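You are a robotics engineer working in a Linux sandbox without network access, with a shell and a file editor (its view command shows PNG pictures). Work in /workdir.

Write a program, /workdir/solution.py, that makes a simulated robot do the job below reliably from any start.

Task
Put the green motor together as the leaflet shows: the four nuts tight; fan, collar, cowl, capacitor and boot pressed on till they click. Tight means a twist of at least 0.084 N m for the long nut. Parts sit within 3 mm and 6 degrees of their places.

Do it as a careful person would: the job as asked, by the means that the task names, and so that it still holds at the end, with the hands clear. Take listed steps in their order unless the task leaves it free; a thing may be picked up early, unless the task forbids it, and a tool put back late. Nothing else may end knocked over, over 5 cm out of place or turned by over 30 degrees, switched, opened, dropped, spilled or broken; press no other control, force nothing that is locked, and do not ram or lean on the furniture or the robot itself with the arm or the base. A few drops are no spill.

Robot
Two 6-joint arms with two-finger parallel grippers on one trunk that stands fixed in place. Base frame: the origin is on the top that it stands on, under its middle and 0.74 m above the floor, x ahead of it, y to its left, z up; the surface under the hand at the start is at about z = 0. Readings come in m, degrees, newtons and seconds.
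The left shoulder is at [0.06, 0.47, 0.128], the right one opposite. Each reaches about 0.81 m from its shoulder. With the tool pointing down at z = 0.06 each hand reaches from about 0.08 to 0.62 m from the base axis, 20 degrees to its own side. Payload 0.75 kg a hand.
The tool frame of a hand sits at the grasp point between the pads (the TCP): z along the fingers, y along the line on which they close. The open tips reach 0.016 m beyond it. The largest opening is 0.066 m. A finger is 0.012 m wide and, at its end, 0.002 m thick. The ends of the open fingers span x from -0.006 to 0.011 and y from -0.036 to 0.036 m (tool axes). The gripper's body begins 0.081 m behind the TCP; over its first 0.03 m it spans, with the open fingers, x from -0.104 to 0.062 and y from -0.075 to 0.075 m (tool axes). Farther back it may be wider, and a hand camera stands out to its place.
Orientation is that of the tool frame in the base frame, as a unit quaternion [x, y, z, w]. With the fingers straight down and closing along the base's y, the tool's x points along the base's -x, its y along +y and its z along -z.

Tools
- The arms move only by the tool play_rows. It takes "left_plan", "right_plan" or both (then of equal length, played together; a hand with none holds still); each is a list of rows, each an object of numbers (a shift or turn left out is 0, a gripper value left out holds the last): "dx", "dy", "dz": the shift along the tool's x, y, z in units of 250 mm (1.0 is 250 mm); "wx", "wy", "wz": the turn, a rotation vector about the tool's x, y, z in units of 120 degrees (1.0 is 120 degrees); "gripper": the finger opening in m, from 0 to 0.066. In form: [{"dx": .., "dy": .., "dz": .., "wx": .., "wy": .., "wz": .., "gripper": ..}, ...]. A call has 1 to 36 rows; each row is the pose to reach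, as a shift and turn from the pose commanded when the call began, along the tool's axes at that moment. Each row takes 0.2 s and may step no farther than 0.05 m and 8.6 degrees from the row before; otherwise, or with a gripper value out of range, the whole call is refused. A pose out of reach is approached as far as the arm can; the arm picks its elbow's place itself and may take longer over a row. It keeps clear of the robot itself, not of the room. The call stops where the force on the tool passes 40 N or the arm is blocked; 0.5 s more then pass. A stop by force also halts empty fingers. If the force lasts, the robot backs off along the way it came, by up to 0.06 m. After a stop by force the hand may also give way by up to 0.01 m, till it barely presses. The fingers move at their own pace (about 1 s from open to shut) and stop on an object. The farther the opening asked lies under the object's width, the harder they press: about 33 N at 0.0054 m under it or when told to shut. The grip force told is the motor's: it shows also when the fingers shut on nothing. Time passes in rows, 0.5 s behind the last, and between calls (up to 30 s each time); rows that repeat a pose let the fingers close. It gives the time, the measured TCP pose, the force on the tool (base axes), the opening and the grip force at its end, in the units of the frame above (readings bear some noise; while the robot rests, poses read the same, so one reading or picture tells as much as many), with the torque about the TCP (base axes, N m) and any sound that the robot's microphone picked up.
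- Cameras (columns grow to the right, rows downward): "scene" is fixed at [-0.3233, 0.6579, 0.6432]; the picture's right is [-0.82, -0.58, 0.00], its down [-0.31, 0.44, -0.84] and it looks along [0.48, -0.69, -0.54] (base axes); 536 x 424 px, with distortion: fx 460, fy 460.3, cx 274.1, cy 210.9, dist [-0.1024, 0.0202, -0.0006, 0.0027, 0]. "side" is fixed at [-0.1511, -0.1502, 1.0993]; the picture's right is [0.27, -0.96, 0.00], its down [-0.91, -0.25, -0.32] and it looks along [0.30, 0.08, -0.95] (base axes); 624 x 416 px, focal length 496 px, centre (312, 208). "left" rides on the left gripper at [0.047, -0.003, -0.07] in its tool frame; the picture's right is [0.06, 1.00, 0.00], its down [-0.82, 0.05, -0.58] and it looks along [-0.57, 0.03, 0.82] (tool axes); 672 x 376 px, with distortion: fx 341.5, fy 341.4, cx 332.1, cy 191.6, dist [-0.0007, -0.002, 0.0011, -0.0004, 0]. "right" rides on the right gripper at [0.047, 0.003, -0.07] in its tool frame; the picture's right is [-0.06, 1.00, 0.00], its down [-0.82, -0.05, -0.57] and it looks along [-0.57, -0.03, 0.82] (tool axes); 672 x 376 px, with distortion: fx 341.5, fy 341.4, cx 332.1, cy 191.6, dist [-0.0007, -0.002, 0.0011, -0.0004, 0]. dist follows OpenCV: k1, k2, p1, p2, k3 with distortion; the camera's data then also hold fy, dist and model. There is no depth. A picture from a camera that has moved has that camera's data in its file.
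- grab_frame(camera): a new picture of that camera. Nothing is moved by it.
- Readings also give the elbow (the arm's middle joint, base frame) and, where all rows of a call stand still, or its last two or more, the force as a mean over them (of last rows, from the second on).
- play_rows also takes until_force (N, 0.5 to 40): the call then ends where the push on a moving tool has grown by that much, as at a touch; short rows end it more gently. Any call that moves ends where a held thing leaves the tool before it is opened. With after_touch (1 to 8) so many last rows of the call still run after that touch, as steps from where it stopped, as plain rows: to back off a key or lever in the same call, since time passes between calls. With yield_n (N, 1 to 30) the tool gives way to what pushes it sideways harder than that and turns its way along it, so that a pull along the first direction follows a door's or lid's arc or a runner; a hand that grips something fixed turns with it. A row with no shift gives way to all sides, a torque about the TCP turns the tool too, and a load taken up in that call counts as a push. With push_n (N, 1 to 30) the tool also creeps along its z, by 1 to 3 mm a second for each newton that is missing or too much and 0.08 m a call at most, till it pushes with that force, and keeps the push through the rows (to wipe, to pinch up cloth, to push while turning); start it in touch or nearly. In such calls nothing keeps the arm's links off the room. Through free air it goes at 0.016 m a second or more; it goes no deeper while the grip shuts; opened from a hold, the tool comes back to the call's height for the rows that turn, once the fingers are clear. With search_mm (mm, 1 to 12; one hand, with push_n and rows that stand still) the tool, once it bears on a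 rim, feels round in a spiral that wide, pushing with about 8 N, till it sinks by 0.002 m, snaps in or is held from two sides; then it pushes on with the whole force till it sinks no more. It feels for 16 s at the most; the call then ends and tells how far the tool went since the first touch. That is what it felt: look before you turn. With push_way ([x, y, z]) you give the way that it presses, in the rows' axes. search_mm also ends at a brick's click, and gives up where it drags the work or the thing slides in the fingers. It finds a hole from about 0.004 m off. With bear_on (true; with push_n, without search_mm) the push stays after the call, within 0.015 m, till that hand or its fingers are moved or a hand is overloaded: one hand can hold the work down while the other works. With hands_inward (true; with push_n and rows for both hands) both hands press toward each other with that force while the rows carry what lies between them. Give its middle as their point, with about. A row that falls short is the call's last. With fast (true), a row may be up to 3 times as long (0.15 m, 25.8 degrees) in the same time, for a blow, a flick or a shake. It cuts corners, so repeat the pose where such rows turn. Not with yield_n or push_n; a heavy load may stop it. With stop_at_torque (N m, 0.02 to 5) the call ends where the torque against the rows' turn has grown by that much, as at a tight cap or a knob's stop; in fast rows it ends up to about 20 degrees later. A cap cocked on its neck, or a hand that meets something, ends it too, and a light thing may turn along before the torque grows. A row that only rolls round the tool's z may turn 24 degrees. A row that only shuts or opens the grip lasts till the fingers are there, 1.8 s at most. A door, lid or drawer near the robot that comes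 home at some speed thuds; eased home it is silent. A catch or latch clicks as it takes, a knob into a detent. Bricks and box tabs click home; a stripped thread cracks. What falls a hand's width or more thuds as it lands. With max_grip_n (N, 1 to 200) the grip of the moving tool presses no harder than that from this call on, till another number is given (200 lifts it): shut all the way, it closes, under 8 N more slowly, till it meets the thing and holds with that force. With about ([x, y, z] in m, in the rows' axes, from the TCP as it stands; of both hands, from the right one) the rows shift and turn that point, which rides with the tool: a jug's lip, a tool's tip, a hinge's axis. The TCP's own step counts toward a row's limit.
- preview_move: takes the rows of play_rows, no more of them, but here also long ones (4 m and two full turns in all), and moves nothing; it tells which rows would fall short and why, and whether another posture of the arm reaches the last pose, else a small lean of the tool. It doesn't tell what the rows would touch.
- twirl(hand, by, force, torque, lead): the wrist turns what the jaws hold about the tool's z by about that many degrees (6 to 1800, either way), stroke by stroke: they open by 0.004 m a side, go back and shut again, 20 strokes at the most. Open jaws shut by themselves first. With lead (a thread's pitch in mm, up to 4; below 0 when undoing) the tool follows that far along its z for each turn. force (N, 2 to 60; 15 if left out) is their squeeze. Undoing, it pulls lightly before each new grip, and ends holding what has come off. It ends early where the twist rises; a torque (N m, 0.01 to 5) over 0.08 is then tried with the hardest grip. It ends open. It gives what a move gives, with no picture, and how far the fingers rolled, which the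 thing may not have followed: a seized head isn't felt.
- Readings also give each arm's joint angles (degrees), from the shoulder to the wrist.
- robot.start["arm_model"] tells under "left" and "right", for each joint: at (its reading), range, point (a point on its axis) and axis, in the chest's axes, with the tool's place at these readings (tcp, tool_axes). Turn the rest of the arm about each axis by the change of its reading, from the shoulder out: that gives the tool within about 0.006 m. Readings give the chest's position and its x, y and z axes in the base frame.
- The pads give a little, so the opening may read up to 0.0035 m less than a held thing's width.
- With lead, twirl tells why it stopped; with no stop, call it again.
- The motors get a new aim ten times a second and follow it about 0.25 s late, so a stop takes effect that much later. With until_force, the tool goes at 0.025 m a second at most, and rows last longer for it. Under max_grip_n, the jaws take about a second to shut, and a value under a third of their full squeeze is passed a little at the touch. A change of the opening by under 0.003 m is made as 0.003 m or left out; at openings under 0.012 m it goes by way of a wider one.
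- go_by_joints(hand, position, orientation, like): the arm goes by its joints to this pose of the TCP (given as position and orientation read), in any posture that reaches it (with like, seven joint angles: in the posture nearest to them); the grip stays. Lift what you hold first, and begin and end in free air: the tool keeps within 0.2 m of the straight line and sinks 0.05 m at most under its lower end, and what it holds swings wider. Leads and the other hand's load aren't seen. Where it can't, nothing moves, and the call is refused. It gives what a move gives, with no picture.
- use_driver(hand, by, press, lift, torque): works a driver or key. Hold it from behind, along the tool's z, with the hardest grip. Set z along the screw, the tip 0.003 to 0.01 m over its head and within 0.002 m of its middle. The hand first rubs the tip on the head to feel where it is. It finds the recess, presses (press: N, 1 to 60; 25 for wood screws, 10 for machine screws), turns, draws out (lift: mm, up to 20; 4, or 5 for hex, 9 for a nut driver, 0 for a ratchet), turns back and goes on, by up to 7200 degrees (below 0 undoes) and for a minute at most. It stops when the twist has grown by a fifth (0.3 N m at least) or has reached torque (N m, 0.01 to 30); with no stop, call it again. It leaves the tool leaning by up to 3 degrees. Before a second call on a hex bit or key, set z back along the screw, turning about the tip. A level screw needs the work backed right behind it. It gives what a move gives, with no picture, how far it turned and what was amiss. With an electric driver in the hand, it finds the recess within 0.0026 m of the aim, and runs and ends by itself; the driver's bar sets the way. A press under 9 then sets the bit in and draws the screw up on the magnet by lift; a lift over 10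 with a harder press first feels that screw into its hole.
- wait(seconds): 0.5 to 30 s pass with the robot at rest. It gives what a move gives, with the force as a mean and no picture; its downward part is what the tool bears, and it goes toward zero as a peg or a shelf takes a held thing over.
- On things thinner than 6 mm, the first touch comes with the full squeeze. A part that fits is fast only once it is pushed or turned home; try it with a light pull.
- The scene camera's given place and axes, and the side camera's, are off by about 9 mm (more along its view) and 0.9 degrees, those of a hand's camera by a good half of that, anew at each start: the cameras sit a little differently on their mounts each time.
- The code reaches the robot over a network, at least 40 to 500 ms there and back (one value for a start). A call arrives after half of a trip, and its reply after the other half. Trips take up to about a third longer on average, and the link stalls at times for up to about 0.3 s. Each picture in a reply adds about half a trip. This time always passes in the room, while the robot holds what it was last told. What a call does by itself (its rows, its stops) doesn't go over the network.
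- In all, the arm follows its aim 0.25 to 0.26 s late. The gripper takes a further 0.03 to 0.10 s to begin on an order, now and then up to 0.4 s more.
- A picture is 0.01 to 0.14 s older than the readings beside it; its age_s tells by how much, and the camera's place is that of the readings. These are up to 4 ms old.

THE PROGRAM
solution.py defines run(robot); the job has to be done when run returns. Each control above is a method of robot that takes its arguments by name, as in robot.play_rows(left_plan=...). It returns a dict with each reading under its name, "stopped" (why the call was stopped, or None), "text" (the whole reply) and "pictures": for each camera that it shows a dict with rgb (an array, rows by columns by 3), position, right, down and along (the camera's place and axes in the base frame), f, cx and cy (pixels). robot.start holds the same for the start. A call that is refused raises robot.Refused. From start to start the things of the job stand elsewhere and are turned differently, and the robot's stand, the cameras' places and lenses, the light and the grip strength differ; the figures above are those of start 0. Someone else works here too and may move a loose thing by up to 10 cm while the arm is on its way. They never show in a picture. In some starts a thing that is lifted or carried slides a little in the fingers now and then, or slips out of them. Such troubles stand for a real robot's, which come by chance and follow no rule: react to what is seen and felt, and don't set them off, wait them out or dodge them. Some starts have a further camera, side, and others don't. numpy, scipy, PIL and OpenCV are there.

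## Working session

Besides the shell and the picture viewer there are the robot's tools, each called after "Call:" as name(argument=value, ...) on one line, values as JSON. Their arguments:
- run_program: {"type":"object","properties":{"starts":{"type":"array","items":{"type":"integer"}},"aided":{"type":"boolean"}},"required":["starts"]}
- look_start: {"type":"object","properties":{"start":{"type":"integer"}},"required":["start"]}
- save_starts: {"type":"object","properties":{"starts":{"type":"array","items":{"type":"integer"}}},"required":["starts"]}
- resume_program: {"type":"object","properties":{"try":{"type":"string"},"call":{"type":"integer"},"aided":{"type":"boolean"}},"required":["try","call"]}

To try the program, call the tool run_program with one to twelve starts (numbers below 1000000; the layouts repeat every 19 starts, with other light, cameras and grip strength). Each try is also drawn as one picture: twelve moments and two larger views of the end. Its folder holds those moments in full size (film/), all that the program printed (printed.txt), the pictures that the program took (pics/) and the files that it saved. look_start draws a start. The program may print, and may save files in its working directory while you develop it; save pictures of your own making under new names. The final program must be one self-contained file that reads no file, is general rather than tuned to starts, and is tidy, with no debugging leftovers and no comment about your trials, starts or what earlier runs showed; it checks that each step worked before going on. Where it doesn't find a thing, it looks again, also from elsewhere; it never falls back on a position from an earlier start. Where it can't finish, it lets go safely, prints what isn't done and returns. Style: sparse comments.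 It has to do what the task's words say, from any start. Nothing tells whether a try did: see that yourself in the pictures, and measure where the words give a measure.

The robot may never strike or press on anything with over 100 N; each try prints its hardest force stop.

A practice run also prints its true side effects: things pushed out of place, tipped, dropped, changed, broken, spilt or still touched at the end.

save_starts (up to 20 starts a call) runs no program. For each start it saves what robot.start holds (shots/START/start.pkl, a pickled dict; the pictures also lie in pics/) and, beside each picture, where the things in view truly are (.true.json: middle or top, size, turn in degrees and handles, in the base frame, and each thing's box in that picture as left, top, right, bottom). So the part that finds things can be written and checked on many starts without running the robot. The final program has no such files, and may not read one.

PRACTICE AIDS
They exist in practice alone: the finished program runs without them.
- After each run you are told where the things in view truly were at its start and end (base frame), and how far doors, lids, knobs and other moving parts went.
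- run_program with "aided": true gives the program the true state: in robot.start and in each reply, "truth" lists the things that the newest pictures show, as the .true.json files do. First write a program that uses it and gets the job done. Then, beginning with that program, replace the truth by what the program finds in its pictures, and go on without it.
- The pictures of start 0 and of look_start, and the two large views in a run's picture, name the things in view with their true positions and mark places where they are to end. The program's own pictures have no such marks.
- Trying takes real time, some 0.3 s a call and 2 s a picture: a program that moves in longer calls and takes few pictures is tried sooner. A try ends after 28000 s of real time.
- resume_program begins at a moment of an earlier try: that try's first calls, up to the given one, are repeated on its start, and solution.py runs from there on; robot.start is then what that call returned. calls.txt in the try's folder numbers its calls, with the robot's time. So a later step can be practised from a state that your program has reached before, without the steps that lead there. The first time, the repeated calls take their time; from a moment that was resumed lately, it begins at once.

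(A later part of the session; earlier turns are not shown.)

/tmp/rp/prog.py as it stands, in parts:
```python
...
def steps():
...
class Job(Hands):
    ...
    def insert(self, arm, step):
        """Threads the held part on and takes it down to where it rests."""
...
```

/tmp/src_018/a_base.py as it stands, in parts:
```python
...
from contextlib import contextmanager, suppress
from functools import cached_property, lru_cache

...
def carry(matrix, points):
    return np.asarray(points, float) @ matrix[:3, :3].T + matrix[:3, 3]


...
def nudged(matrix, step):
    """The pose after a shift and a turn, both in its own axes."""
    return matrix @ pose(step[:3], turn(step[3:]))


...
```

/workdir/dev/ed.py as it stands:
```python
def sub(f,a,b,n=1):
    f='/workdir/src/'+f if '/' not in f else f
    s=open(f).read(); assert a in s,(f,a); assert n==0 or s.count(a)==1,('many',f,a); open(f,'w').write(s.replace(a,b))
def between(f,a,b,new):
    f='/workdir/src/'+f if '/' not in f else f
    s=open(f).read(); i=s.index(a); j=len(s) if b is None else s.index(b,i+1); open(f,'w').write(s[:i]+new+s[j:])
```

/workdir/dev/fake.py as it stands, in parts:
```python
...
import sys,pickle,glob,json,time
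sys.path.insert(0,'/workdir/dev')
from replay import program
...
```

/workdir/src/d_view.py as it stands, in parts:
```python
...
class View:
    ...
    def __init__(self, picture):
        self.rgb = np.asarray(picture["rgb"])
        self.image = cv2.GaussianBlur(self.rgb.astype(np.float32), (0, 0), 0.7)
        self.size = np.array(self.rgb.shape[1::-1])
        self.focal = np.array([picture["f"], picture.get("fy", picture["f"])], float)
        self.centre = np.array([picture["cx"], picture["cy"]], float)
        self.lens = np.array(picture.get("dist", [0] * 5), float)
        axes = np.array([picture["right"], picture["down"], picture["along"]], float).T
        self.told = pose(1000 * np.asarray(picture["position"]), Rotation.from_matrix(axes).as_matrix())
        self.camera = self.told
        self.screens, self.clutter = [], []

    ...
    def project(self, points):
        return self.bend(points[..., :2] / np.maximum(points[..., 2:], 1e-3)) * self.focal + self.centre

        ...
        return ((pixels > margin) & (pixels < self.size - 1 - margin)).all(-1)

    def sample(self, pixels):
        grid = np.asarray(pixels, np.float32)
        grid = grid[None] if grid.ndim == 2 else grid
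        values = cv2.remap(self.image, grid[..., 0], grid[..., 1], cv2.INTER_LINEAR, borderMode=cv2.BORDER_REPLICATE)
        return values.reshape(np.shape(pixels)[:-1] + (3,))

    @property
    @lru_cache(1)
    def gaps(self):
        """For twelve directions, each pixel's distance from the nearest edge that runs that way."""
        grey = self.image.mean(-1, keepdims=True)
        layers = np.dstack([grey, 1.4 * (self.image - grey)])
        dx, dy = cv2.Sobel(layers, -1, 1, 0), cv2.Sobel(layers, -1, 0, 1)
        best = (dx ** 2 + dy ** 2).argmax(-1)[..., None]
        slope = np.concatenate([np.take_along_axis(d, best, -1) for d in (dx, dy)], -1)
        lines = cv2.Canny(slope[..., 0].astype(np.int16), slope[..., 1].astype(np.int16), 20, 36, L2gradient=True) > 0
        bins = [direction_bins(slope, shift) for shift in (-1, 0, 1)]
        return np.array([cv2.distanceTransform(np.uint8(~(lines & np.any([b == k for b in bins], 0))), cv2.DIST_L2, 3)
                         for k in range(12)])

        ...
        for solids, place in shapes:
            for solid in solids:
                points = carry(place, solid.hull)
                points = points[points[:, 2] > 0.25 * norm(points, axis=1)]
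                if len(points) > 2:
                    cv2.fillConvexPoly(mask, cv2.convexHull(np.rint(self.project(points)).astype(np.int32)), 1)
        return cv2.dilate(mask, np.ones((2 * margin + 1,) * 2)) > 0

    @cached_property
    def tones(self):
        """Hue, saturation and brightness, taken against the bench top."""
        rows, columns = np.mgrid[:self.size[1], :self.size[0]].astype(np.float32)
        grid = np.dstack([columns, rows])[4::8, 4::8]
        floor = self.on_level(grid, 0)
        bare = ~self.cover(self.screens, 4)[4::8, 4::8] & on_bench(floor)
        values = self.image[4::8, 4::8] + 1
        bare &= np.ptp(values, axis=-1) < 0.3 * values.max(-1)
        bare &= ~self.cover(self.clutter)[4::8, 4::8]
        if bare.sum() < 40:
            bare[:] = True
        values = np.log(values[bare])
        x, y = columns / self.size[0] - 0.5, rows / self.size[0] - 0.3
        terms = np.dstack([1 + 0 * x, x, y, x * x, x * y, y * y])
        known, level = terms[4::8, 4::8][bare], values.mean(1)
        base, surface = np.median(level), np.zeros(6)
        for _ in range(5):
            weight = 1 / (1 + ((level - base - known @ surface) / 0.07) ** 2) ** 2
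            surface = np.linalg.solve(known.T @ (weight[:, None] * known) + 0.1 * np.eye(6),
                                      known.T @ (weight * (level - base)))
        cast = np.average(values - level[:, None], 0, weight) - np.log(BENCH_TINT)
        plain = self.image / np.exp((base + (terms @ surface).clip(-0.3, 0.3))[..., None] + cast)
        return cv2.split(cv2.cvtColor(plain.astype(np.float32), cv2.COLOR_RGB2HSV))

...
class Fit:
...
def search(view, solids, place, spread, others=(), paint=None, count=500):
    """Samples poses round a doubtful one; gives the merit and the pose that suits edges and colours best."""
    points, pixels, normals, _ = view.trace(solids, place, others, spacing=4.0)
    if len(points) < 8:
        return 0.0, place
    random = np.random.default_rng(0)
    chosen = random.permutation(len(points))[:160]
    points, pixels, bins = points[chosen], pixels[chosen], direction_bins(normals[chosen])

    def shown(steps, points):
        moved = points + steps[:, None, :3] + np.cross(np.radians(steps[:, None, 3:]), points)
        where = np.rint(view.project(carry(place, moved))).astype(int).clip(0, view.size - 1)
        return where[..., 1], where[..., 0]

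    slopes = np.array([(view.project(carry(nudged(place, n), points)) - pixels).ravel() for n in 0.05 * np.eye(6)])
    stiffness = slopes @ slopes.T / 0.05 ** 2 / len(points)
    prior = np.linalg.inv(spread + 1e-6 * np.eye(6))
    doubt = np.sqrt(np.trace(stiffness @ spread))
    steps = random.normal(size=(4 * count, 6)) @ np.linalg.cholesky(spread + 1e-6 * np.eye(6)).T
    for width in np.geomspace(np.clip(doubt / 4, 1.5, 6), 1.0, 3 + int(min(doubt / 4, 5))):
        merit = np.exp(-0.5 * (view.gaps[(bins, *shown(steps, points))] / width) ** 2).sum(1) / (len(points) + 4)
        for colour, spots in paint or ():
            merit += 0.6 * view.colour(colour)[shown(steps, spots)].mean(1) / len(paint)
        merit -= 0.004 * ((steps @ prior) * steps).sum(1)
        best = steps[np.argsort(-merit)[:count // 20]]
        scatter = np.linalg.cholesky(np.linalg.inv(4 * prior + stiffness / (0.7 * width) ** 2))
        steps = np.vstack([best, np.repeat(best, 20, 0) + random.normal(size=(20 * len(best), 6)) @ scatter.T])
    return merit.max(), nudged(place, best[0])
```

```bash
cd /workdir; cat src/h_hand.py src/z_dev.py
```

```text
# ---------------------------------------------------------------- taking and putting down

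TILTS = (0, 10, 20, -10, 30, -20, 40, -28)
HOVER = 45.0
SEAL_HELD = 19.35


def backed(tool, by):
    return shifted(tool, -by * tool[:3, 2])


def openings(kind):
    """Openings with which to come down on a thing: a roomy one and one for tight corners."""
    return min(kind.width + 16, OPEN), kind.width + 7


def grasp_at(kind, yaw, tilt):
    """The tool's pose in the frame of a thing that it grasps."""
    axes = pointing(yaw, tilt)
    tips = kind.tips + 5.2 * abs(np.sin(np.radians(tilt))) * (kind.height < 20 and kind is kind.base)
    return pose((kind.hold, 0, tips) - axes @ (kind.pad, 0, TIP), axes)


def effort(arm, tools):
    """How awkward it is to pass through these poses; infinite if it cannot be done."""
    joints = []
    for tool in tools:
        joints.append(arm.reach(tool))
        if joints[-1] is None or abs(joints[-1][5] - joints[0][5]) > 180:
            return np.inf
    failed = sum(norm(tools[0] - other) < 25 and norm(step_between(tools[0], other)) < 25 for other in arm.failures)
    return 4 * failed + max(abs(q[5]) / 110 + abs(q[3]) / 40 + max(0, 50 - q[2]) / 12 + max(0, q[2] - 140) / 12 for q in joints)


def easiest(arm, options, room, width, bound=np.inf):
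    """The effort and the key of the best among runs of poses, allowing for the room round them."""
    queue = sorted((effort(arm, tools), False, key) for key, tools in options.items())
    while queue and queue[0][0] < bound:
        cost, checked, key = heapq.heappop(queue)
        if not checked:
            gap = 14.0
            for tool in options[key]:
                gap = room.clearance(tool, width, most=gap) if gap > 2 else gap
            if gap > 2:
                heapq.heappush(queue, (cost + (14 - gap) / 3, True, key))
        elif arm.clears_body(options[key][0]):
            return cost, key
    return np.inf, None


class Hands(Bench):
    """Picks parts up and sets them down."""

    def grasp(self, arm, kind, place, tilt, room, bound=np.inf, yaws=None):
        """The effort and the tool's pose of the best grasp with this tilt."""
        yaws = yaws or (range(30, 390, 60) if kind is NUT else range(0, 360, 10 if kind is kind.base else 180))
        tools = {yaw: place @ grasp_at(kind, yaw, tilt) for yaw in yaws}
        options = {yaw: (tool, backed(tool, HOVER), shifted(tool, 35 * UP)) for yaw, tool in tools.items()}
        for extra, width in zip((0, 4), openings(kind)):
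            cost, yaw = easiest(arm, options, room, width, bound - extra)
            if yaw is not None:
                break
        return cost + extra, tools.get(yaw)

    def upending(self, kind, place, room, bound=np.inf):
        """The effort, arm and grasp that best take a lying thing from its top end, with the hand tilted far."""
        best = (bound, None, None)
        for arm, tilt, end in itertools.product(self.arms, (44, 38, -35, -29), range(0, 360, kind.period)):
            extra = (44 - abs(tilt)) / 6
            cost, tool = self.grasp(arm, kind, place, tilt, room, best[0] - extra, [end + 180 * (tilt > 0)])
            if tool is not None:
                best = cost + extra, arm, tool
        return best

    def delivery(self, arm, kind, grip, stations, room, bound=np.inf):
        """The effort and the part's turn with which it best passes through these poses."""
        yaws = range(0, 360, kind.period if kind is SHIELD or kind is not kind.base else 10)
        options = {yaw: [place @ pose(axes=rz(yaw)) @ inverse(grip) for place in stations] for yaw in yaws}
        return easiest(arm, options, room, kind.width + 9, bound)

    def choose(self, thing, stations, tilts):
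        """The effort, arm and grasp that best take a thing to its stations."""
        room, best = Room(self.world, [thing]), (np.inf, None, None)
        for tilt, arm in itertools.product(tilts, self.arms):
            cost = abs(tilt - 5) / 12
            taking, tool = self.grasp(arm, thing.kind, thing.pose, tilt, room, best[0] - cost)
            if tool is not None:
                cost += taking
                cost += self.delivery(arm, thing.kind, inverse(tool) @ thing.pose, stations, room, best[0] - cost)[0]
                if cost < best[0]:
                    best = cost, arm, tool
        return best

    def free_spots(self, thing):
        """Upright poses on the bench with room round them, the roomiest first."""
        points = Room(self.world, [thing]).points[:, :2]
        spots = np.mgrid[-105:331:15.0, -360:361:15.0].reshape(2, -1).T
        gaps = np.minimum(cKDTree(points).query(spots)[0] - thing.kind.radius, 60)
        return [(gap, pose((*spot, 0))) for gap, spot in sorted(zip(gaps, spots.tolist()), reverse=True) if gap > 18]

    def approach(self, arm, thing, tool, width):
        """Takes the hand down to a pose at a thing, correcting by sight; gives that pose as it now stands."""
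        kind, hold = thing.kind, inverse(thing.pose) @ tool
        planned = thing.pose[:3, 3].copy()

        def goal():
            level = upright(thing.pose, thing.pose[2, 3])
            keyed = kind is NUT or kind is not kind.base
            return level @ hold if keyed else pose(level[:3, 3] + tool[:3, 3] - planned, tool[:3, :3])

        arm.failures.append(tool)
        self.travel(arm, backed(tool, HOVER), width and max(width, min(kind.width + 16, OPEN) * (thing.state == "loose")))
        for gap in (14 + kind.height - kind.tips if kind.height < 30 else 20, 0):
            view = self.look(arm)
            unseen = thing not in view.fits and thing.state == "loose" and (gap or width)
            if unseen or thing.kind is not kind or norm(thing.pose[:3, 3] - planned) > 12:
                thing.missed = bool(unseen)
                raise Trouble("the %s was not where it had been" % kind.name)
            if Room(self.world, [thing]).clearance(goal(), width) < 0:
                raise Trouble("something is in the way of the %s" % kind.name)
            if not gap and arm.width > width + 3:
                arm.open_to(width)
                arm.glide(backed(goal(), 4 + kind.height - kind.tips if kind.height < 30 else 12), 5.0)
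                arm.settle(backed(goal(), norm((goal() - arm.tool)[:3, 3])), (PAD, 0, TIP), (0.8, 1.5, 1.5, 3))
            arm.glide(backed(goal(), gap), 5.0)
        return goal

    def clasp(self, arm, thing, tool):
        """Closes the fingers on a thing with the grasp that was planned for it."""
        kind, (wide, narrow) = thing.kind, openings(thing.kind)
        width = wide if Room(self.world, [thing]).clearance(tool, wide) > 2 else narrow
        goal = self.approach(arm, thing, tool, width)
        within = (1.0 if kind.base is NUT else 1.4, 0.9 if kind.height < 20 else 2.0, 1.5, 3.0)
        arm.settle(goal(), (PAD, 0, TIP), within)
        self.look(arm, discover=False)
        arm.settle(goal(), (PAD, 0, TIP), 1.2 * np.array(within))
        grip = inverse(arm.tool) @ thing.pose
        if kind.base is SEAL:
            arm.pinch(SEAL_HELD)
        else:
            arm.open_to(0, kind.squeeze)
        note("closed", kind.name, arm.width, arm.reply[arm.side + "_finger_force"], grip[:3, 3])  # dev
        if not kind.width - 4.5 < arm.width < kind.width + 2.5:
            arm.open_to(width)
            thing.missed = thing.state == "loose"
            raise Trouble("the fingers missed the %s" % kind.name)
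        grip[1, 3] -= carry(grip, (kind.hold, 0, kind.tips))[1]
        arm.held, arm.seen, arm.slipped, thing.state = thing, inverse(arm.mount) @ grip, False, "held"
        arm.failures.pop()

    def take(self, arm, thing, tool):
        self.clasp(arm, thing, tool)
        arm.load = thing.kind.mass
        arm.glide(shifted(arm.tool, 35 * UP), 6.0, free=False)
        self.inspect(arm)

    def stand_up(self, thing):
        """Gets a lying part upright again, after moving it to where there is room for that if need be."""
        kind = thing.kind
        _, arm, tool = self.upending(kind, thing.pose, Room(self.world, [thing]))
        if arm is None:
            if not self.relay(thing, lambda spot, room, bound: self.upending(kind, spot, room, bound)[0]):
                self.drag(thing)
            return
        note("stand up", kind.name, arm.side, _, 180 - lean_of(tool), arm.chain.joints(tool))  # dev
        self.take(arm, thing, tool)
        flipped = kind.period == 180 and arm.grip[2, 0] > 0
        thing.kind, arm.seen = kind.base, arm.seen @ pose(axes=rz(180 * flipped)) @ kind.turned
        self.set_down(arm)

    def inspect(self, arm):
        if not self.look(arm).gripped:
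            raise Trouble("the %s is not in the fingers as it should be" % arm.held.kind.name)

    def let_go(self, arm):
        """Opens the fingers and books the part as standing on the bench under them."""
        thing, arm.held, arm.load = arm.held, None, 0.0
        thing.pose, thing.state, thing.missed = upright(arm.tool @ arm.grip, 8.0 * (thing.kind is ROTOR)), "loose", arm.slipped
        self.world.filter.reset(thing, variances(2, 2, 0.1, 0.1, 0.1, 8))
        arm.open_to(thing.kind.width + 10)

    def rise(self, arm):
        """Takes a hand straight up out of wherever it has got to."""
        room, tool = Room(self.world), arm.tool
        height = next((h for h in range(25, 150, 10) if room.clearance(shifted(tool, h * UP), arm.width, arm.burden) > 5), 35)
        with suppress(Trouble):
            arm.glide(shifted(tool, height * UP), 5.0, free=False)
            arm.sync()

    def set_down(self, arm, spot=None):
        """Stands the held part on the bench, on a spot that is given or near, as level as the hand allows."""
        thing, room = arm.held, Room(self.world)
        merit = lambda option: option[0] - norm((option[1] - arm.tool)[:2, 3]) / 8
        spots = [spot] * (spot is not None) + [s for _, s in sorted(self.free_spots(thing), key=merit, reverse=True)[:120:4]]

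        def grip():
            axis = np.cross(arm.grip[:3, 2], -UP)
            return pose(arm.grip[:3, 3], turn(unit(axis) * min(lean, 180 - lean_of(arm.grip))) @ arm.grip[:3, :3])

        def tool(height):
            place = spot @ pose(axes=rz(yaw)) @ inverse(grip())
            return shifted(place, (height - carry(place @ arm.grip, thing.kind.cloud)[:, 2].min()) * UP)

        for lean, spot in itertools.product((0, 6, 12, 18, 25, 35, 90), spots):
            yaw = self.delivery(arm, thing.kind, grip(), [shifted(spot, h * UP) for h in (0, 30)], room)[1]
            if yaw is not None and room.route(arm, tool(30), arm.width):
                break
        else:
            raise Trouble("the %s cannot be set down" % thing.kind.name)
        note("set down", lean, spot[:2, 3], 180 - lean_of(tool(0)), arm.chain.joints(tool(0)))  # dev
        self.travel(arm, tool(30))
        self.look(arm)
        arm.glide(tool(4), 6.0)
        arm.glide(tool(-1), 2.0, free=False)
        self.let_go(arm)
        arm.glide(shifted(backed(arm.tool, 25), 15 * UP))
        self.look(arm)

    def relay(self, thing, onward):
        """Moves a thing to a spot from which it can go on with least effort; tells whether there was a way."""
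        kind, room, best = thing.kind, Room(self.world, [thing]), (np.inf,)
        ways = sorted(((*self.grasp(arm, kind, thing.pose, tilt, room), arm) for arm in self.arms for tilt in TILTS),
                      key=lambda way: way[0])
        ways = [way for way in ways[:3] if way[0] < np.inf]
        spots = [spot for spot in self.free_spots(thing) if abs(spot[1][1, 3]) < 200 and ways]
        yaws = [0] if kind is kind.base else range(0, kind.period, 60)
        for (gap, spot), yaw in itertools.product(spots[:40:3] + spots[40::7], yaws):
            spot = spot @ pose(axes=rz(yaw))
            bound = best[0] - ways[0][0] - (60 - gap) / 20
            further = onward(spot, room, bound)
            for cost, tool, arm in ways * bool(further < bound):
                cost += further + (60 - gap) / 20
                cost += self.delivery(arm, kind, inverse(tool) @ thing.pose, [spot, shifted(spot, 30 * UP)], room, best[0] - cost)[0]
                if cost < best[0]:
                    best = cost, arm, tool, spot
        if best[0] < np.inf:
            note("relay", best[0], best[1].side, 180 - lean_of(best[2]), best[3][:2, 3])  # dev
            self.take(best[1], thing, best[2])
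            self.set_down(best[1], best[3])
        return best[0] < np.inf

    def drag(self, thing):
        """Draws a flat thing out of a corner with the shut fingers on top of it."""
        kind, room, best = thing.kind, Room(self.world, [thing]), (np.inf,)
        low, high = (cKDTree(room.points[room.points[:, 2] < level, :2]) for level in (kind.height + 3, 200))
        moves = []
        for way, length in itertools.product(range(0, 360, 15), (25, 40, 55)):
            track = thing.pose[:2, 3] + around(np.linspace(0, length, 8), [way] * 8)[:, :2]
            gaps = low.query(track)[0] - kind.radius
            if gaps.min() > min(gaps[0], 3) - 0.7 and gaps[-1] > 6:
                moves.append((high.query(track[-1])[0] - length / 10, way, length))
        for _, way, length in sorted(moves, reverse=True)[:8]:
            move = around(length, way)
            onward = min(self.grasp(arm, kind, shifted(thing.pose, move), tilt, room, 9)[0] for arm in self.arms for tilt in TILTS)
            tools = {}
            for yaw, tilt in itertools.product(range(0, 360, 10), (20, -20, 30, -28)):
                axes = pointing(yaw, tilt)
                corner = axes @ (PAD + 4 * np.sign(tilt), 0, TIP)
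                tools[yaw, tilt] = pose(thing.pose[:3, 3] + (kind.height + 3) * UP - corner, axes)
            options = {key: (tool, backed(tool, HOVER), shifted(tool, move - 6 * UP)) for key, tool in tools.items()}
            for arm in self.arms:
                cost, key = easiest(arm, options, room, 0)
                if cost + min(onward, 20) < best[0]:
                    best = cost + min(onward, 20), arm, tools[key], move
        if best[0] == np.inf or kind.height > 25:
            raise Trouble("the %s is out of reach" % kind.name)
        cost, arm, tool, move = best
        note("drag", cost, arm.side, 180 - lean_of(tool), move)  # dev
        tool = self.approach(arm, thing, tool, 0)()
        arm.settle(tool, (PAD, 0, TIP), (1.5, 1.5, 3, 5))
        arm.plunge((PAD, 0, TIP), 8)
        arm.glide(shifted(tool, move - 8 * UP), 3.0, start=shifted(tool, -8 * UP), free=False)
        thing.pose = shifted(thing.pose, move)
        self.world.filter.reset(thing, STANDING)
        self.rise(arm)
        arm.open_to(OPEN / 2)
        self.look(arm)
import os, pickle, time, traceback, io
np.set_printoptions(precision=2, suppress=True, linewidth=220)
DEV = dict(log=None, calls=0, clock=0.0, pic=0, truth=None, dir='.', draw=True)
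def note(*a):
    if DEV['log'] is None: DEV['log'] = open(DEV['dir'] + '/log.txt', 'w', buffering=1)
    print('[%d %.0fs]' % (DEV['calls'], DEV['clock']), *[round(float(x), 2) if isinstance(x, (float, np.floating)) else x for x in a], file=DEV['log'])
def note_fit(view, thing, fit):
    view.__dict__.setdefault('tried', []).append((thing, fit))
def note_view(bench, view):
    tried = view.__dict__.get('tried', [])
    note('view', view.number, view.arm.side, ' | '.join('%s %.2f/%.1f/%.1f%s' % (t.kind.name[-6:], f.score, f.share, f.paint, ' s%.0f' % f.surprise * int(f.surprise > 8) if t in view.fits and hasattr(f, 'surprise') else '' if t in view.fits else ' X%.0f' % getattr(f, 'surprise', 0)) for t, f in tried if f.count > 20 and (f.share > 0.25 or f.count > 50) and t.state != 'held'))
    if not DEV['draw']: return
    im = cv2.resize((255 * (view.rgb[:, :, ::-1] / 255.) ** 0.8).astype(np.uint8), None, fx=2, fy=2, interpolation=cv2.INTER_CUBIC)
    for f in {id(f): f for f in [f for _, f in tried] + list(view.fits.values())}.values():
        if f.count >= 10 and hasattr(f, 'hits') and len(f.hits) == len(f.points):
            for p, h in zip(view.project(carry(f.place, f.points)), f.hits):
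                cv2.circle(im, tuple(int(v) for v in ((p + 0.5) * 2 - 0.5) * 16), 14, (0, 255, 0) if h else (0, 0, 255), -1, cv2.LINE_AA, 4)
    os.makedirs(DEV['dir'] + '/o', exist_ok=True)
    cv2.imwrite(DEV['dir'] + '/o/%03d.jpg' % view.number, im[::-1, ::-1])
    view.tried = []
NAMES = {'rotor': 'cleaned rotor', 'bearing': 'bearing', 'fan': 'cooling fan', 'capacitor': 'motor capacitor'}
def note_truth(kind):
    for t in DEV['truth'] or []:
        if NAMES.get(kind.name, kind.name) in t['name'] and (kind is not NUT or t['centre'][2] > 0.05): note('  truth', t['name'], [round(1000 * c) for c in t['centre']], 'z', t['foot_top_z'], 'yaw', t['yaw'], 'tilt', t['tilt'], {k: v for k, v in t.items() if k not in ('name', 'centre', 'size', 'yaw', 'tilt', 'foot_top_z', 'box')} or '')
def note_world(bench):
    for t in bench.world.things:
        s = np.sqrt(np.abs(np.diag(bench.world.filter.spread)[t.span]))
        note('  thing', t.kind.name, t.state, 'MISSED' * int(t.missed), t.pose[:3, 3], 'yaw %.1f lean %.1f' % (heading(t.pose[:, 0]), lean_of(t.pose)), s[:3])
    for a in bench.arms: note('  arm', a.side, a.errors[:12], a.mount[:3, 3], a.bias[-1], a.bias[1])
def _slim(self): return {k: v for k, v in self.__dict__.items() if k in ('rgb', 'size', 'focal', 'centre', 'lens')}
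View.__getstate__ = _slim
class Saver(pickle.Pickler):
    def persistent_id(self, o):
        if isinstance(o, Kind): return o.name + '~' * (o is not o.base)
        if isinstance(o, Recorder): return '#robot'
        if isinstance(o, type) and globals().get(o.__name__) is o and o.__module__ == Kind.__module__: return '@' + o.__name__
        if isinstance(o, dict) and 'pictures' in o: return '#reply'
class Loader(pickle.Unpickler):
    def persistent_load(self, k):
        if k == '#robot': return DEV['robot']
        if k == '#reply': return {}
        if k[0] == '@': return globals()[k[1:]]
        v = next(v for v in globals().values() if isinstance(v, Kind) and v.name == k.rstrip('~'))
        return v.lying if k[-1] == '~' else v
def checkpoint(bench, name):
    note('=====', name, 'cpu %.0f real %.0f' % (time.process_time(), time.time() - DEV['t0']))
    with open(DEV['dir'] + '/state_%s_%d.pkl' % (name.replace(' ', ''), DEV['calls']), 'wb') as f: Saver(f).dump(bench)
    if OPTS.get('stop') == name.replace(' ', ''): raise KeyboardInterrupt
class Recorder:
    def __init__(self, robot):
        self.r, self.Refused, self.start = robot, robot.Refused, robot.start
        self.f = open(DEV['dir'] + '/rec.pkl', 'wb'); pickle.dump(robot.start, self.f)
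    def __getattr__(self, name):
        def call(**kw):
            DEV['calls'] += 1
            try: d = getattr(self.r, name)(**kw)
            except self.Refused as e:
                note('REFUSED', name, e); pickle.dump((name, kw, e.args), self.f); raise
            pickle.dump((name, kw, d), self.f); self.f.flush()
            DEV['clock'] = d.get('clock', DEV['clock'])
            if name == 'grab_frame': DEV['truth'] = d.get('truth')
            if name == 'preview_move': return d
            odd = {k: v for k, v in d.items() if v and not k.startswith(('left_', 'right_', 'chest')) and 'allow a turn' not in k and not k.startswith(('stopped in','arm_model','stops so')) and k not in ('text', 'clock', 'truth', 'pictures', 'taken')}
            if odd: note('reply', name, odd)
            return d
        return call
_View_init = View.__init__
def _init(self, p): _View_init(self, p); self.number = DEV['calls']
View.__init__ = _init
_run = run
def run(robot):
    DEV['t0'] = time.time()
    DEV['robot'] = robot = Recorder(robot)
    try:
        if 'state' in OPTS:
            DEV['calls'] = int(OPTS['state'].split('_')[-1][:-4])
            bench = Loader(open('/workdir/runs/' + OPTS['state'], 'rb')).load()
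            globals().get('experiment', Job.work)(bench)
        else: _run(robot)
    except KeyboardInterrupt: note('stopped by option')
    except Exception:
        note(traceback.format_exc()); print(traceback.format_exc()[-600:])
    note('END cpu %.0f real %.0f' % (time.process_time(), time.time() - DEV['t0']))
```

```bash
cd /workdir; cat src/i_job.py
```

```text
# ---------------------------------------------------------------- the job

STROKE = 119.0
ATTEMPTS = 7


class Step:
    """One part's way in, by the heights of its foot.

    At each gate it has to pass a rim; a part that clicks comes to rest lead above its home till it is pressed.
    """

    def __init__(self, kind, guide, home, gates, lead=0.0, covers=(), angle=0):
        self.kind, self.guide, self.home, self.gates = kind, guide, home, gates
        self.rest, self.covers, self.angle = home + lead, covers, angle
        self.thing, self.tight, self.done = None, False, False


def steps():
    return [Step(ROTOR, "housing", ROTOR_HOME, (66.0,)),
            Step(SLINGER, "shaft", 105.5, (SHAFT_TOP,)),
            Step(BEARING, "shaft", 113.5, (SHAFT_TOP,)),
            Step(SHIELD, "shaft", RIM_TOP, (SHAFT_TOP - 18.2, STUD_TOP), covers=(SLINGER, BEARING)),
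            *(Step(NUT, "stud", 114.8, (STUD_TOP,), angle=angle) for angle in (45, 225, 135, 315)),
            Step(SEAL, "shaft", 129.5, (SHAFT_TOP,)),
            Step(SPACER, "shaft", 137.5, (SHAFT_TOP,)),
            Step(FAN, "shaft", 146.3, (SHAFT_TOP,), 1.5),
            Step(COLLAR, "shaft", 168.3, (SHAFT_TOP,), 1.5),
            Step(COWL, "housing", 114.6, (152.0, 119.3), 2.2, covers=(ROTOR, SEAL, SPACER, FAN, COLLAR)),
            Step(CAPACITOR, "cup", CUP_FLOOR, (CUP_TOP,), 5.5),
            Step(BOOT, "capacitor", CUP_FLOOR + 44.8, (CUP_FLOOR + 56,), 1.5)]


class Job(Hands):
    def __init__(self, robot):
        super().__init__(robot)
        self.steps = steps()

    def base(self, step):
        """The thing that guides a step's part."""
        guides = {"shaft": self.world.of(ROTOR), "cup": [self.cup], "capacitor": self.world.of(CAPACITOR)}
        return guides.get(step.guide, [self.housing])[0]

    def station_of(self, step, level):
        """The part's pose when its foot is at this level on its way in."""
        base = self.housing if step.kind is SHIELD and level < STUD_TOP + 10 else self.base(step)
        foot = {ROTOR: ROTOR_HOME, CAPACITOR: CUP_FLOOR}.get(base.kind, 0.0)
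        offset = around(STUD_RADIUS if step.guide == "stud" else 0, step.angle, level - foot)
        return pose(carry(base.pose, offset), self.housing.pose[:3, :3])

    def above(self, step):
        return {ROTOR: STUD_TOP + 10, SHIELD: SHAFT_TOP + 10, COWL: SHAFT_TOP + 10}.get(step.kind, step.gates[0] + 16)

    def stations(self, step):
        stations = [self.station_of(step, level) for level in (step.home + 4, step.gates[0], self.above(step))]
        return stations + [stations[0] @ pose(axes=rz(-STROKE * k / 4)) for k in range(1, 5) if step.kind is NUT]

    def fetch(self, step):
        """Gets the step's part into a hand that can put it in."""
        kind, tilts = step.kind, (0,) if step.kind is NUT else TILTS

        def onward(spot, room, bound):
            return min((cost + self.grasp(arm, kind, spot, tilt, room, bound - cost)[0] for cost, tilt, arm in ways), default=np.inf)

        for _ in range(6):
            if all(t.missed for t in self.world.of(kind, "loose")):
                self.seek([kind])
            things = sorted((t for t in self.world.of(kind, "loose") if not t.missed), key=lambda t: abs(t.pose[1, 3]))
            if not things:
                raise Trouble("the %s was not found" % kind.name)
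            if things[0].kind is not kind:
                self.stand_up(things[0])
                continue
            things = [t for t in things if t.kind is kind]
            cost, arm, tool, thing = min(((*self.choose(t, self.stations(step), tilts), t) for t in things), key=lambda plan: plan[0])
            if cost < np.inf:
                note("plan", kind.name, arm.side, cost, thing.pose[:3, 3], "tilt", 180 - lean_of(tool), arm.chain.joints(tool))  # dev
                self.take(arm, thing, tool)
                return arm
            room = Room(self.world)
            ways = sorted(((self.delivery(arm, kind, inverse(grasp_at(kind, 30, tilt)), self.stations(step), room)[0], tilt, arm)
                           for arm in self.arms for tilt in tilts[:3]), key=lambda way: way[0])[:3]
            ways = [way for way in ways if way[0] < np.inf]
            if not any(self.relay(thing, onward) for thing in things):
                self.drag(things[0])
        raise Trouble("the %s is out of reach" % kind.name)

    def vantage(self, arm, step, tool):
        """A pose with a free straight way to this one, from which the held part does not hide where it is to go."""
        room, level = Room(self.world), min(step.gates[0] + 30 * (step.kind is ROTOR), SHAFT_TOP)
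        level = SHAFT_TOP if step.kind in (SHIELD, COWL) else level
        mouth = carry(self.station_of(step, level), around({"stud": 3, "cup": 17, "capacitor": 15}.get(step.guide, 5), range(0, 360, 30)))
        ahead, best = unit(-tool[:3, 0] * [1, 1, 0]), (-1, tool)
        for offsets in (range(0, 22, 7), range(-10, -81, -10)):
            for by in offsets:
                moved = shifted(tool, by * ahead)
                if arm.reach(moved) is None or room.clearance(moved, arm.width, arm.burden) < 5:
                    break
                seen = carry(inverse(moved @ arm.mount), mouth)
                shown = (~screened([(fingers(round(arm.width)), inverse(arm.mount)), (arm.held.kind.solids, arm.seen)], seen)
                         & (np.abs(seen[:, 1] / seen[:, 2]) < 0.5)).mean() - abs(by) / 250
                if shown > best[0]:
                    best = shown, moved
        return best[1]

    def line_up(self, arm, step):
        """Brings the held part over its place; gives the turn with which it is to go in."""
        kind = step.kind
        for _ in range(3):
            grip = arm.grip
            cost, yaw = self.delivery(arm, kind, grip, self.stations(step), Room(self.world))
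            if yaw is None:
                raise Trouble("the %s cannot be brought to its place" % kind.name)
            tool = self.station_of(step, self.above(step)) @ pose(axes=rz(yaw)) @ inverse(grip)
            note("deliver", cost, yaw, arm.chain.joints(tool))  # dev
            self.travel(arm, self.vantage(arm, step, tool))
            self.inspect(arm)
            if norm(step_between(grip, arm.grip)) < 5:
                break
        return yaw

    def insert(self, arm, step):
        """Threads the held part on and takes it down to where it rests."""
        kind, yaw = step.kind, self.line_up(arm, step)
        tool = lambda level: self.station_of(step, level) @ pose(axes=rz(yaw)) @ inverse(arm.grip)
        foot = lambda: self.level(arm.tool @ arm.grip)
        arm.glide(tool(self.above(step)))
        self.left.clicks = self.right.clicks = 0
        for gate in step.gates:
            first, through = gate == step.gates[0], max(gate - 2.4, step.rest + 0.8)
            within = (0.5 if first and kind is not ROTOR else 0.9, 1.6, 1.2, 0.4 if kind is SHIELD else 5.0)
            for _ in range(4):
                arm.glide(tool(gate + 9), 6.0, free=first)
                self.look(arm, discover=False)
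                arm.glide(tool(gate + 4.5), 2.5, free=first)
                contact = carry(arm.grip, {ROTOR: 33, SHIELD: 18.2 * first}.get(kind, 0) * UP)
                arm.settle(tool(gate), contact, within, 4.0)
                self.look(arm, discover=False)
                arm.settle(tool(gate), contact, 1.1 * np.array(within), 4.0)
                note_truth(kind)  # dev
                checkpoint(self, "gate " + kind.name)  # dev
                arm.plunge(contact, foot() - gate + 6)
                note("gate", gate, "foot", foot(), "off", carry(arm.tool, contact) - carry(tool(foot()), contact), arm.force)  # dev
                for radius in (0.5, 0.75, 1.0):
                    if foot() > through:
                        arm.wiggle(radius)
                        note("wiggled", foot(), carry(arm.tool, contact) - carry(tool(foot()), contact), arm.force)  # dev
                self.look(arm, discover=False)
                note_truth(kind)  # dev
                if foot() < through + 0.3:
                    break
            else:
                raise Trouble("the %s does not go in" % kind.name)
        step.thing = arm.held
        if kind is NUT:
            self.screw(arm, step)
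        else:
            if foot() > step.rest + 8:
                arm.glide(tool(step.rest + 5), 5.0, free=False)
                note("near", foot(), arm.force)  # dev
            arm.plunge(arm.grip[:3, 3], foot() - step.rest + 3.5)
            note("seat", foot(), arm.force)  # dev
        self.release(arm, step)
        self.rise(arm)

    def level(self, place):
        return carry(inverse(self.housing.pose), place[:3, 3])[2]

    def fast(self, step):
        """Whether a part has been drawn tight or has clicked, if it is one that has to."""
        return step.tight if step.kind is NUT else step.rest == step.home or self.left.clicks + self.right.clicks > 0

    def book(self, step, level, yaw):
        """Notes that the step's part sits on its guide."""
        thing, place = step.thing, self.station_of(step, level)
        thing.pose, thing.state, thing.missed = place @ pose(axes=rz(yaw - heading(place[:, 0]))), "placed", False
        self.world.filter.reset(thing, variances(0.4, 0.4, 1.0, 0.5, 0.5, 2.0), self.base(step))

    def release(self, arm, step):
        place = arm.tool @ arm.grip
        self.let_go(arm)
        level = step.home if self.fast(step) else self.level(place) if step.kind is NUT else step.rest
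        self.book(step, level, heading(place[:, 0]))

    def check(self, step):
        """Looks for the part along its way in; gives the height of its foot."""
        thing, kind, world = step.thing, step.kind, self.world
        arm = min(self.arms, key=lambda arm: norm(arm.tool[:3, 3] - thing.middle))
        here = [self.look(arm)] if norm(arm.tool[:3, 3] - thing.middle) < 110 + kind.height else []
        for view in itertools.chain(here, self.watch(carry(thing.pose, min(kind.height, 90) * UP))):
            fit, booked = view.fits.get(thing), (self.level(thing.pose), heading(thing.pose[:, 0]))
            if not (fit and fit.score > 0.7 and fit.paint > 0.4):
                trials = []
                for level, yaw in itertools.product(np.arange(step.home, step.gates[0] + 3, 4), range(0, 1 + 45 * (kind is NUT), 15)):
                    self.book(step, level, booked[1] + yaw)
                    cocked = level > step.gates[0] - 8
                    trial = world.match(view, thing, variances(cocked, cocked, 2, [1 + 10 * cocked] * 2, 5))
                    trials.append((trial.score * (trial.paint > 0.4) * (trial.count > 20), view.camera @ trial.place))
                score, place = max(trials, key=lambda trial: trial[0])
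                note("along", kind.name, score, self.level(place), fit and fit.score, booked[0])  # dev
                better = score > (fit.score + 0.08 if fit and fit.paint > 0.4 else 0.6)
                self.book(step, *((self.level(place) + lean_of(place) // 6, heading(place[:, 0])) if better else booked))
                if not (better or fit and fit.paint > 0.4):
                    continue
            note("checked", kind.name, fit and fit.score, fit and fit.paint, step_between(self.station_of(step, step.home), thing.pose))  # dev
            note_truth(kind)  # dev
            return self.level(thing.pose)
        thing.pose, thing.state, thing.missed, step.thing = upright(thing.pose), "loose", True, None
        raise Trouble("the %s is not on its place" % kind.name)

    def press(self, step):
        """Presses a part home with the fingertips, which straddle the shaft."""
        checkpoint(self, "press " + step.kind.name)  # dev
        thing, kind, tip = step.thing, step.kind, np.array([PAD, 0, TIP])
        fork, top = max(kind.width / 2 + 3.5, 12.2), carry(thing.pose, (kind.height + 5) * UP)
        tools = {yaw: pose(top - pointing(yaw, 0) @ tip, pointing(yaw, 0)) for yaw in range(0, 360, 10)}
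        options, room = {yaw: (tool, backed(tool, HOVER)) for yaw, tool in tools.items()}, Room(self.world, [thing])
        _, yaw, arm = min(((*easiest(arm, options, room, fork + 10), arm) for arm in self.arms),
                          key=lambda way: way[0] + norm(way[2].tool[:3, 3] - top) / 100)
        if yaw is None:
            raise Trouble("the %s cannot be pressed" % kind.name)
        goal = self.approach(arm, thing, tools[yaw], fork + 10)
        for slack in (1.0, 1.1):
            arm.settle(shifted(goal(), -5 * UP), tip, slack * np.array((0.5 + (kind.width > 25), 1.8, 1.5, 8)), 4.5)
            if slack == 1:
                self.look(arm, discover=False)
        arm.open_to(fork)
        arm.failures.pop()
        if self.level(thing.pose) > step.rest + 4:
            arm.glide(shifted(goal(), (step.rest - self.level(thing.pose)) * UP), 2.5, start=goal(), free=False)
        arm.plunge(tip, self.level(arm.tool) - TIP - kind.height - step.rest + 3)
        note("touch", self.level(arm.tool) - TIP - kind.height, arm.width, carry(arm.tool, tip) - carry(goal(), tip), arm.force)  # dev
        for force in (14, 20, 25, 29, 33, 36, 39, 46):
            clicked = self.fast(step)
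            done = arm.push(tip, force)
            note("push", force, self.level(arm.tool) - TIP - kind.height, carry(arm.tool, tip) - carry(goal(), tip), arm.force)  # dev
            if clicked or self.fast(step) and force > 30 or not done:
                break
        if done:
            arm.push(tip, 0)
        arm.glide(shifted(arm.tool, 6 * UP), 2.0, free=False)
        arm.open_to(fork + 20)
        self.book(step, step.home if self.fast(step) else step.rest, heading(thing.pose[:, 0]))
        self.rise(arm)

    def rescrew(self, step):
        """Takes a nut that is on its stud anew and screws it on."""
        thing, room = step.thing, Room(self.world, [step.thing])
        tools = {yaw: thing.pose @ grasp_at(NUT, yaw, 0) for yaw in range(30, 390, 60)}
        options = {yaw: [backed(tool, HOVER)] + [thing.pose @ pose(axes=rz(-STROKE * k / 4)) @ grasp_at(NUT, yaw, 0) for k in range(5)]
                   for yaw, tool in tools.items()}
        _, yaw, arm = min(((*easiest(arm, options, room, NUT.width + 9), arm) for arm in self.arms), key=lambda way: way[0])
        if yaw is None:
            raise Trouble("the nut cannot be taken on its stud")
        self.clasp(arm, thing, tools[yaw])
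        self.screw(arm, step)
        self.release(arm, step)
        self.rise(arm)

    def screw(self, arm, step):
        """Runs a nut down its stud stroke by stroke and draws it tight."""
        checkpoint(self, "screw")  # dev
        foot = lambda: self.level(arm.tool @ arm.grip)
        start, level = arm.command[5], foot()
        for stroke in range(26):
            free = arm.send(arm.rolls(STROKE), stop_at_torque=0.06)
            note("stroke", stroke, free, foot(), arm.width, arm.reply[arm.side + "_torque"][2], arm.force)  # dev
            if not free and self.tighten(arm):
                step.tight = True
                return
            level = max(level - STROKE / 360, step.home)
            back = [arm.command] + arm.rolls((start - arm.command[5]) * arm.chain.sign)
            rest = back[-1].copy()
            if stroke == 0 or not free:
                rest[:5] = (arm.q - arm.lag(arm.q, 0.5 * np.eye(6)[1]))[:5]
            rest[1] += 0.1 * np.clip(foot() - level, 0, 2)
            arm.send(back + [rest] * 2, [NUT.width + 7] * (len(back) + 1) + [NUT.width - 4])
            if arm.width < NUT.width - 3:
                raise Trouble("the nut has left the fingers")
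        raise Trouble("the nut does not get tight")

    def tighten(self, arm):
        """Turns on slowly; tells whether the nut has stood up to a firm twist."""
        arm.open_to(0)
        twists = [0.0]
        for _ in range(12):
            arm.send(arm.rolls(1.5 if twists[-1] > 0.12 else 4))
            twists.append(arm.reply[arm.side + "_torque"][2])
            note("tighten", twists[-1], arm.q[5], arm.width)  # dev
            if min(twists[-2:]) > 0.17:
                arm.send(arm.rolls(-1))
                return True
        return False

    def recover(self, step):
        """Gets the hands empty and clear after a trouble."""
        for arm in self.arms:
            thing = arm.held
            if thing and arm.slipped and norm((arm.tool @ arm.grip - self.station_of(step, step.home))[:2, 3]) < 12:
                step.thing = thing
            if thing and thing is step.thing:
                self.release(arm, step)
            elif thing and arm.slipped:
                self.let_go(arm)
            if thing or Room(self.world).clearance(arm.tool, arm.width) < 12 or arm.tool[2, 3] < 50:
                self.rise(arm)
                self.look(arm)
            if arm.held:
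                self.set_down(arm)

    def advance(self, step):
        """Takes a step on from wherever it stands, till it is seen to be done."""
        if not step.thing:
            self.insert(self.fetch(step), step)
        for _ in range(4):
            high = self.check(step) - step.home > 2.0
            if self.fast(step) and not high:
                for kind in step.covers:
                    self.world.of(kind)[0].state = "covered"
                step.done = True
                return
            if step.kind is NUT:
                step.tight = False
                self.rescrew(step)
            else:
                self.press(step)
        raise Trouble("the %s does not go home" % step.kind.name)

    def work(self):
        if not self.cup:
            self.survey()
            note_world(self)  # dev
        for step in self.steps:
            step.done |= step.kind.name in OPTS.get("skip", "")  # dev
            for attempt in itertools.count(1):
                try:
                    if attempt > 1:
                        self.recover(step)
                    if not step.done:
                        checkpoint(self, step.kind.name)  # dev
                        self.advance(step)
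                    break
                except (Trouble, self.robot.Refused) as trouble:
                    note("TROUBLE", trouble)  # dev
                    if "not found" in str(trouble) and DEV.get("lost") is step: raise  # dev
                    if "not found" in str(trouble): DEV["lost"] = step  # dev
                    if attempt == ATTEMPTS:
                        raise

    def finish(self):
        """Lets go of everything, takes the hands away and tells what is left."""
        left = [step for step in self.steps if not step.done]
        if left and self.cup:
            with suppress(Trouble, self.robot.Refused):
                self.recover(left[0])
        for arm in self.arms:
            with suppress(Trouble, self.robot.Refused):
                self.park(arm)
        print("Not done: " + ", ".join(step.kind.name for step in left) if left else "The motor is put together.")


def run(robot):
    job = Job(robot)
    try:
        job.work()
    except (Trouble, robot.Refused) as trouble:
        print("Stopped:", trouble)
    job.finish()
```

```bash
cd /workdir; cat dev/ed.py; cat > /tmp/e1.py <<'EOF'
import sys; sys.path.insert(0,'/workdir/dev')
from ed import sub, between
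sub('d_view.py','''        self.image = cv2.GaussianBlur(self.rgb.astype(np.float32), (0, 0), 0.7)
''','')
sub('d_view.py','''    def sample(self, pixels):''','''    @property
    @lru_cache(1)
    def image(self):
        return cv2.GaussianBlur(self.rgb.astype(np.float32), (0, 0), 0.7)

    def sample(self, pixels):''')
sub('d_view.py','''    @cached_property
    def tones(self):''','''    @property
    @lru_cache(1)
    def tones(self):''')
sub('a_base.py','from functools import cached_property, lru_cache','from functools import lru_cache')
sub('d_view.py','''        plain = self.image / np.exp((base + (terms @ surface).clip(-0.3, 0.3))[..., None] + cast)
        return cv2.split(cv2.cvtColor(plain.astype(np.float32), cv2.COLOR_RGB2HSV))''','''        light = np.exp(np.float32(base) + (terms @ np.float32(surface)).clip(-0.3, 0.3))
        return cv2.split(cv2.cvtColor(self.image / light[..., None] / np.float32(np.exp(cast)), cv2.COLOR_RGB2HSV))''')
sub('d_view.py','''    slopes = np.array([(view.project(carry(nudged(place, n), points)) - pixels).ravel()''','''    def rate(steps, width):
        merit = np.exp(-0.5 * (view.gaps[(bins, *shown(steps, points))] / width) ** 2).sum(1) / (len(points) + 4)
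        for colour, spots in paint or ():
            merit += 0.6 * view.colour(colour)[shown(steps, spots)].mean(1) / len(paint)
        return merit - 0.004 * ((steps @ prior) * steps).sum(1)

    slopes = np.array([(view.project(carry(nudged(place, n), points)) - pixels).ravel()''')
between('d_view.py','''        merit = np.exp(-0.5 * (view.gaps[(bins, *shown(steps, points))] / width) ** 2).sum(1) / (len(points) + 4)
        for colour, spots in paint or ():
            merit += 0.6 * view.colour(colour)[shown(steps, spots)].mean(1) / len(paint)
        merit -= ''','''        best = steps[np''','''        merit = np.concatenate([rate(batch, width) for batch in np.array_split(steps, len(steps) // 300 + 1)])
''')
EOF
python /tmp/e1.py; sed -n '/^def search/,$p' src/d_view.py
```

```text
def sub(f,a,b,n=1):
    f='/workdir/src/'+f if '/' not in f else f
    s=open(f).read(); assert a in s,(f,a); assert n==0 or s.count(a)==1,('many',f,a); open(f,'w').write(s.replace(a,b))
def between(f,a,b,new):
    f='/workdir/src/'+f if '/' not in f else f
    s=open(f).read(); i=s.index(a); j=len(s) if b is None else s.index(b,i+1); open(f,'w').write(s[:i]+new+s[j:])
def search(view, solids, place, spread, others=(), paint=None, count=500):
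    """Samples poses round a doubtful one; gives the merit and the pose that suits edges and colours best."""
    points, pixels, normals, _ = view.trace(solids, place, others, spacing=4.0)
    if len(points) < 8:
        return 0.0, place
    random = np.random.default_rng(0)
    chosen = random.permutation(len(points))[:160]
    points, pixels, bins = points[chosen], pixels[chosen], direction_bins(normals[chosen])

    def shown(steps, points):
        moved = points + steps[:, None, :3] + np.cross(np.radians(steps[:, None, 3:]), points)
        where = np.rint(view.project(carry(place, moved))).astype(int).clip(0, view.size - 1)
        return where[..., 1], where[..., 0]

    def rate(steps, width):
        merit = np.exp(-0.5 * (view.gaps[(bins, *shown(steps, points))] / width) ** 2).sum(1) / (len(points) + 4)
        for colour, spots in paint or ():
            merit += 0.6 * view.colour(colour)[shown(steps, spots)].mean(1) / len(paint)
        return merit - 0.004 * ((steps @ prior) * steps).sum(1)

    slopes = np.array([(view.project(carry(nudged(place, n), points)) - pixels).ravel() for n in 0.05 * np.eye(6)])
    stiffness = slopes @ slopes.T / 0.05 ** 2 / len(points)
    prior = np.linalg.inv(spread + 1e-6 * np.eye(6))
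    doubt = np.sqrt(np.trace(stiffness @ spread))
    steps = random.normal(size=(4 * count, 6)) @ np.linalg.cholesky(spread + 1e-6 * np.eye(6)).T
    for width in np.geomspace(np.clip(doubt / 4, 1.5, 6), 1.0, 3 + int(min(doubt / 4, 5))):
        merit = np.concatenate([rate(batch, width) for batch in np.array_split(steps, len(steps) // 300 + 1)])
        best = steps[np.argsort(-merit)[:count // 20]]
        scatter = np.linalg.cholesky(np.linalg.inv(4 * prior + stiffness / (0.7 * width) ** 2))
        steps = np.vstack([best, np.repeat(best, 20, 0) + random.normal(size=(20 * len(best), 6)) @ scatter.T])
    return merit.max(), nudged(place, best[0])
```

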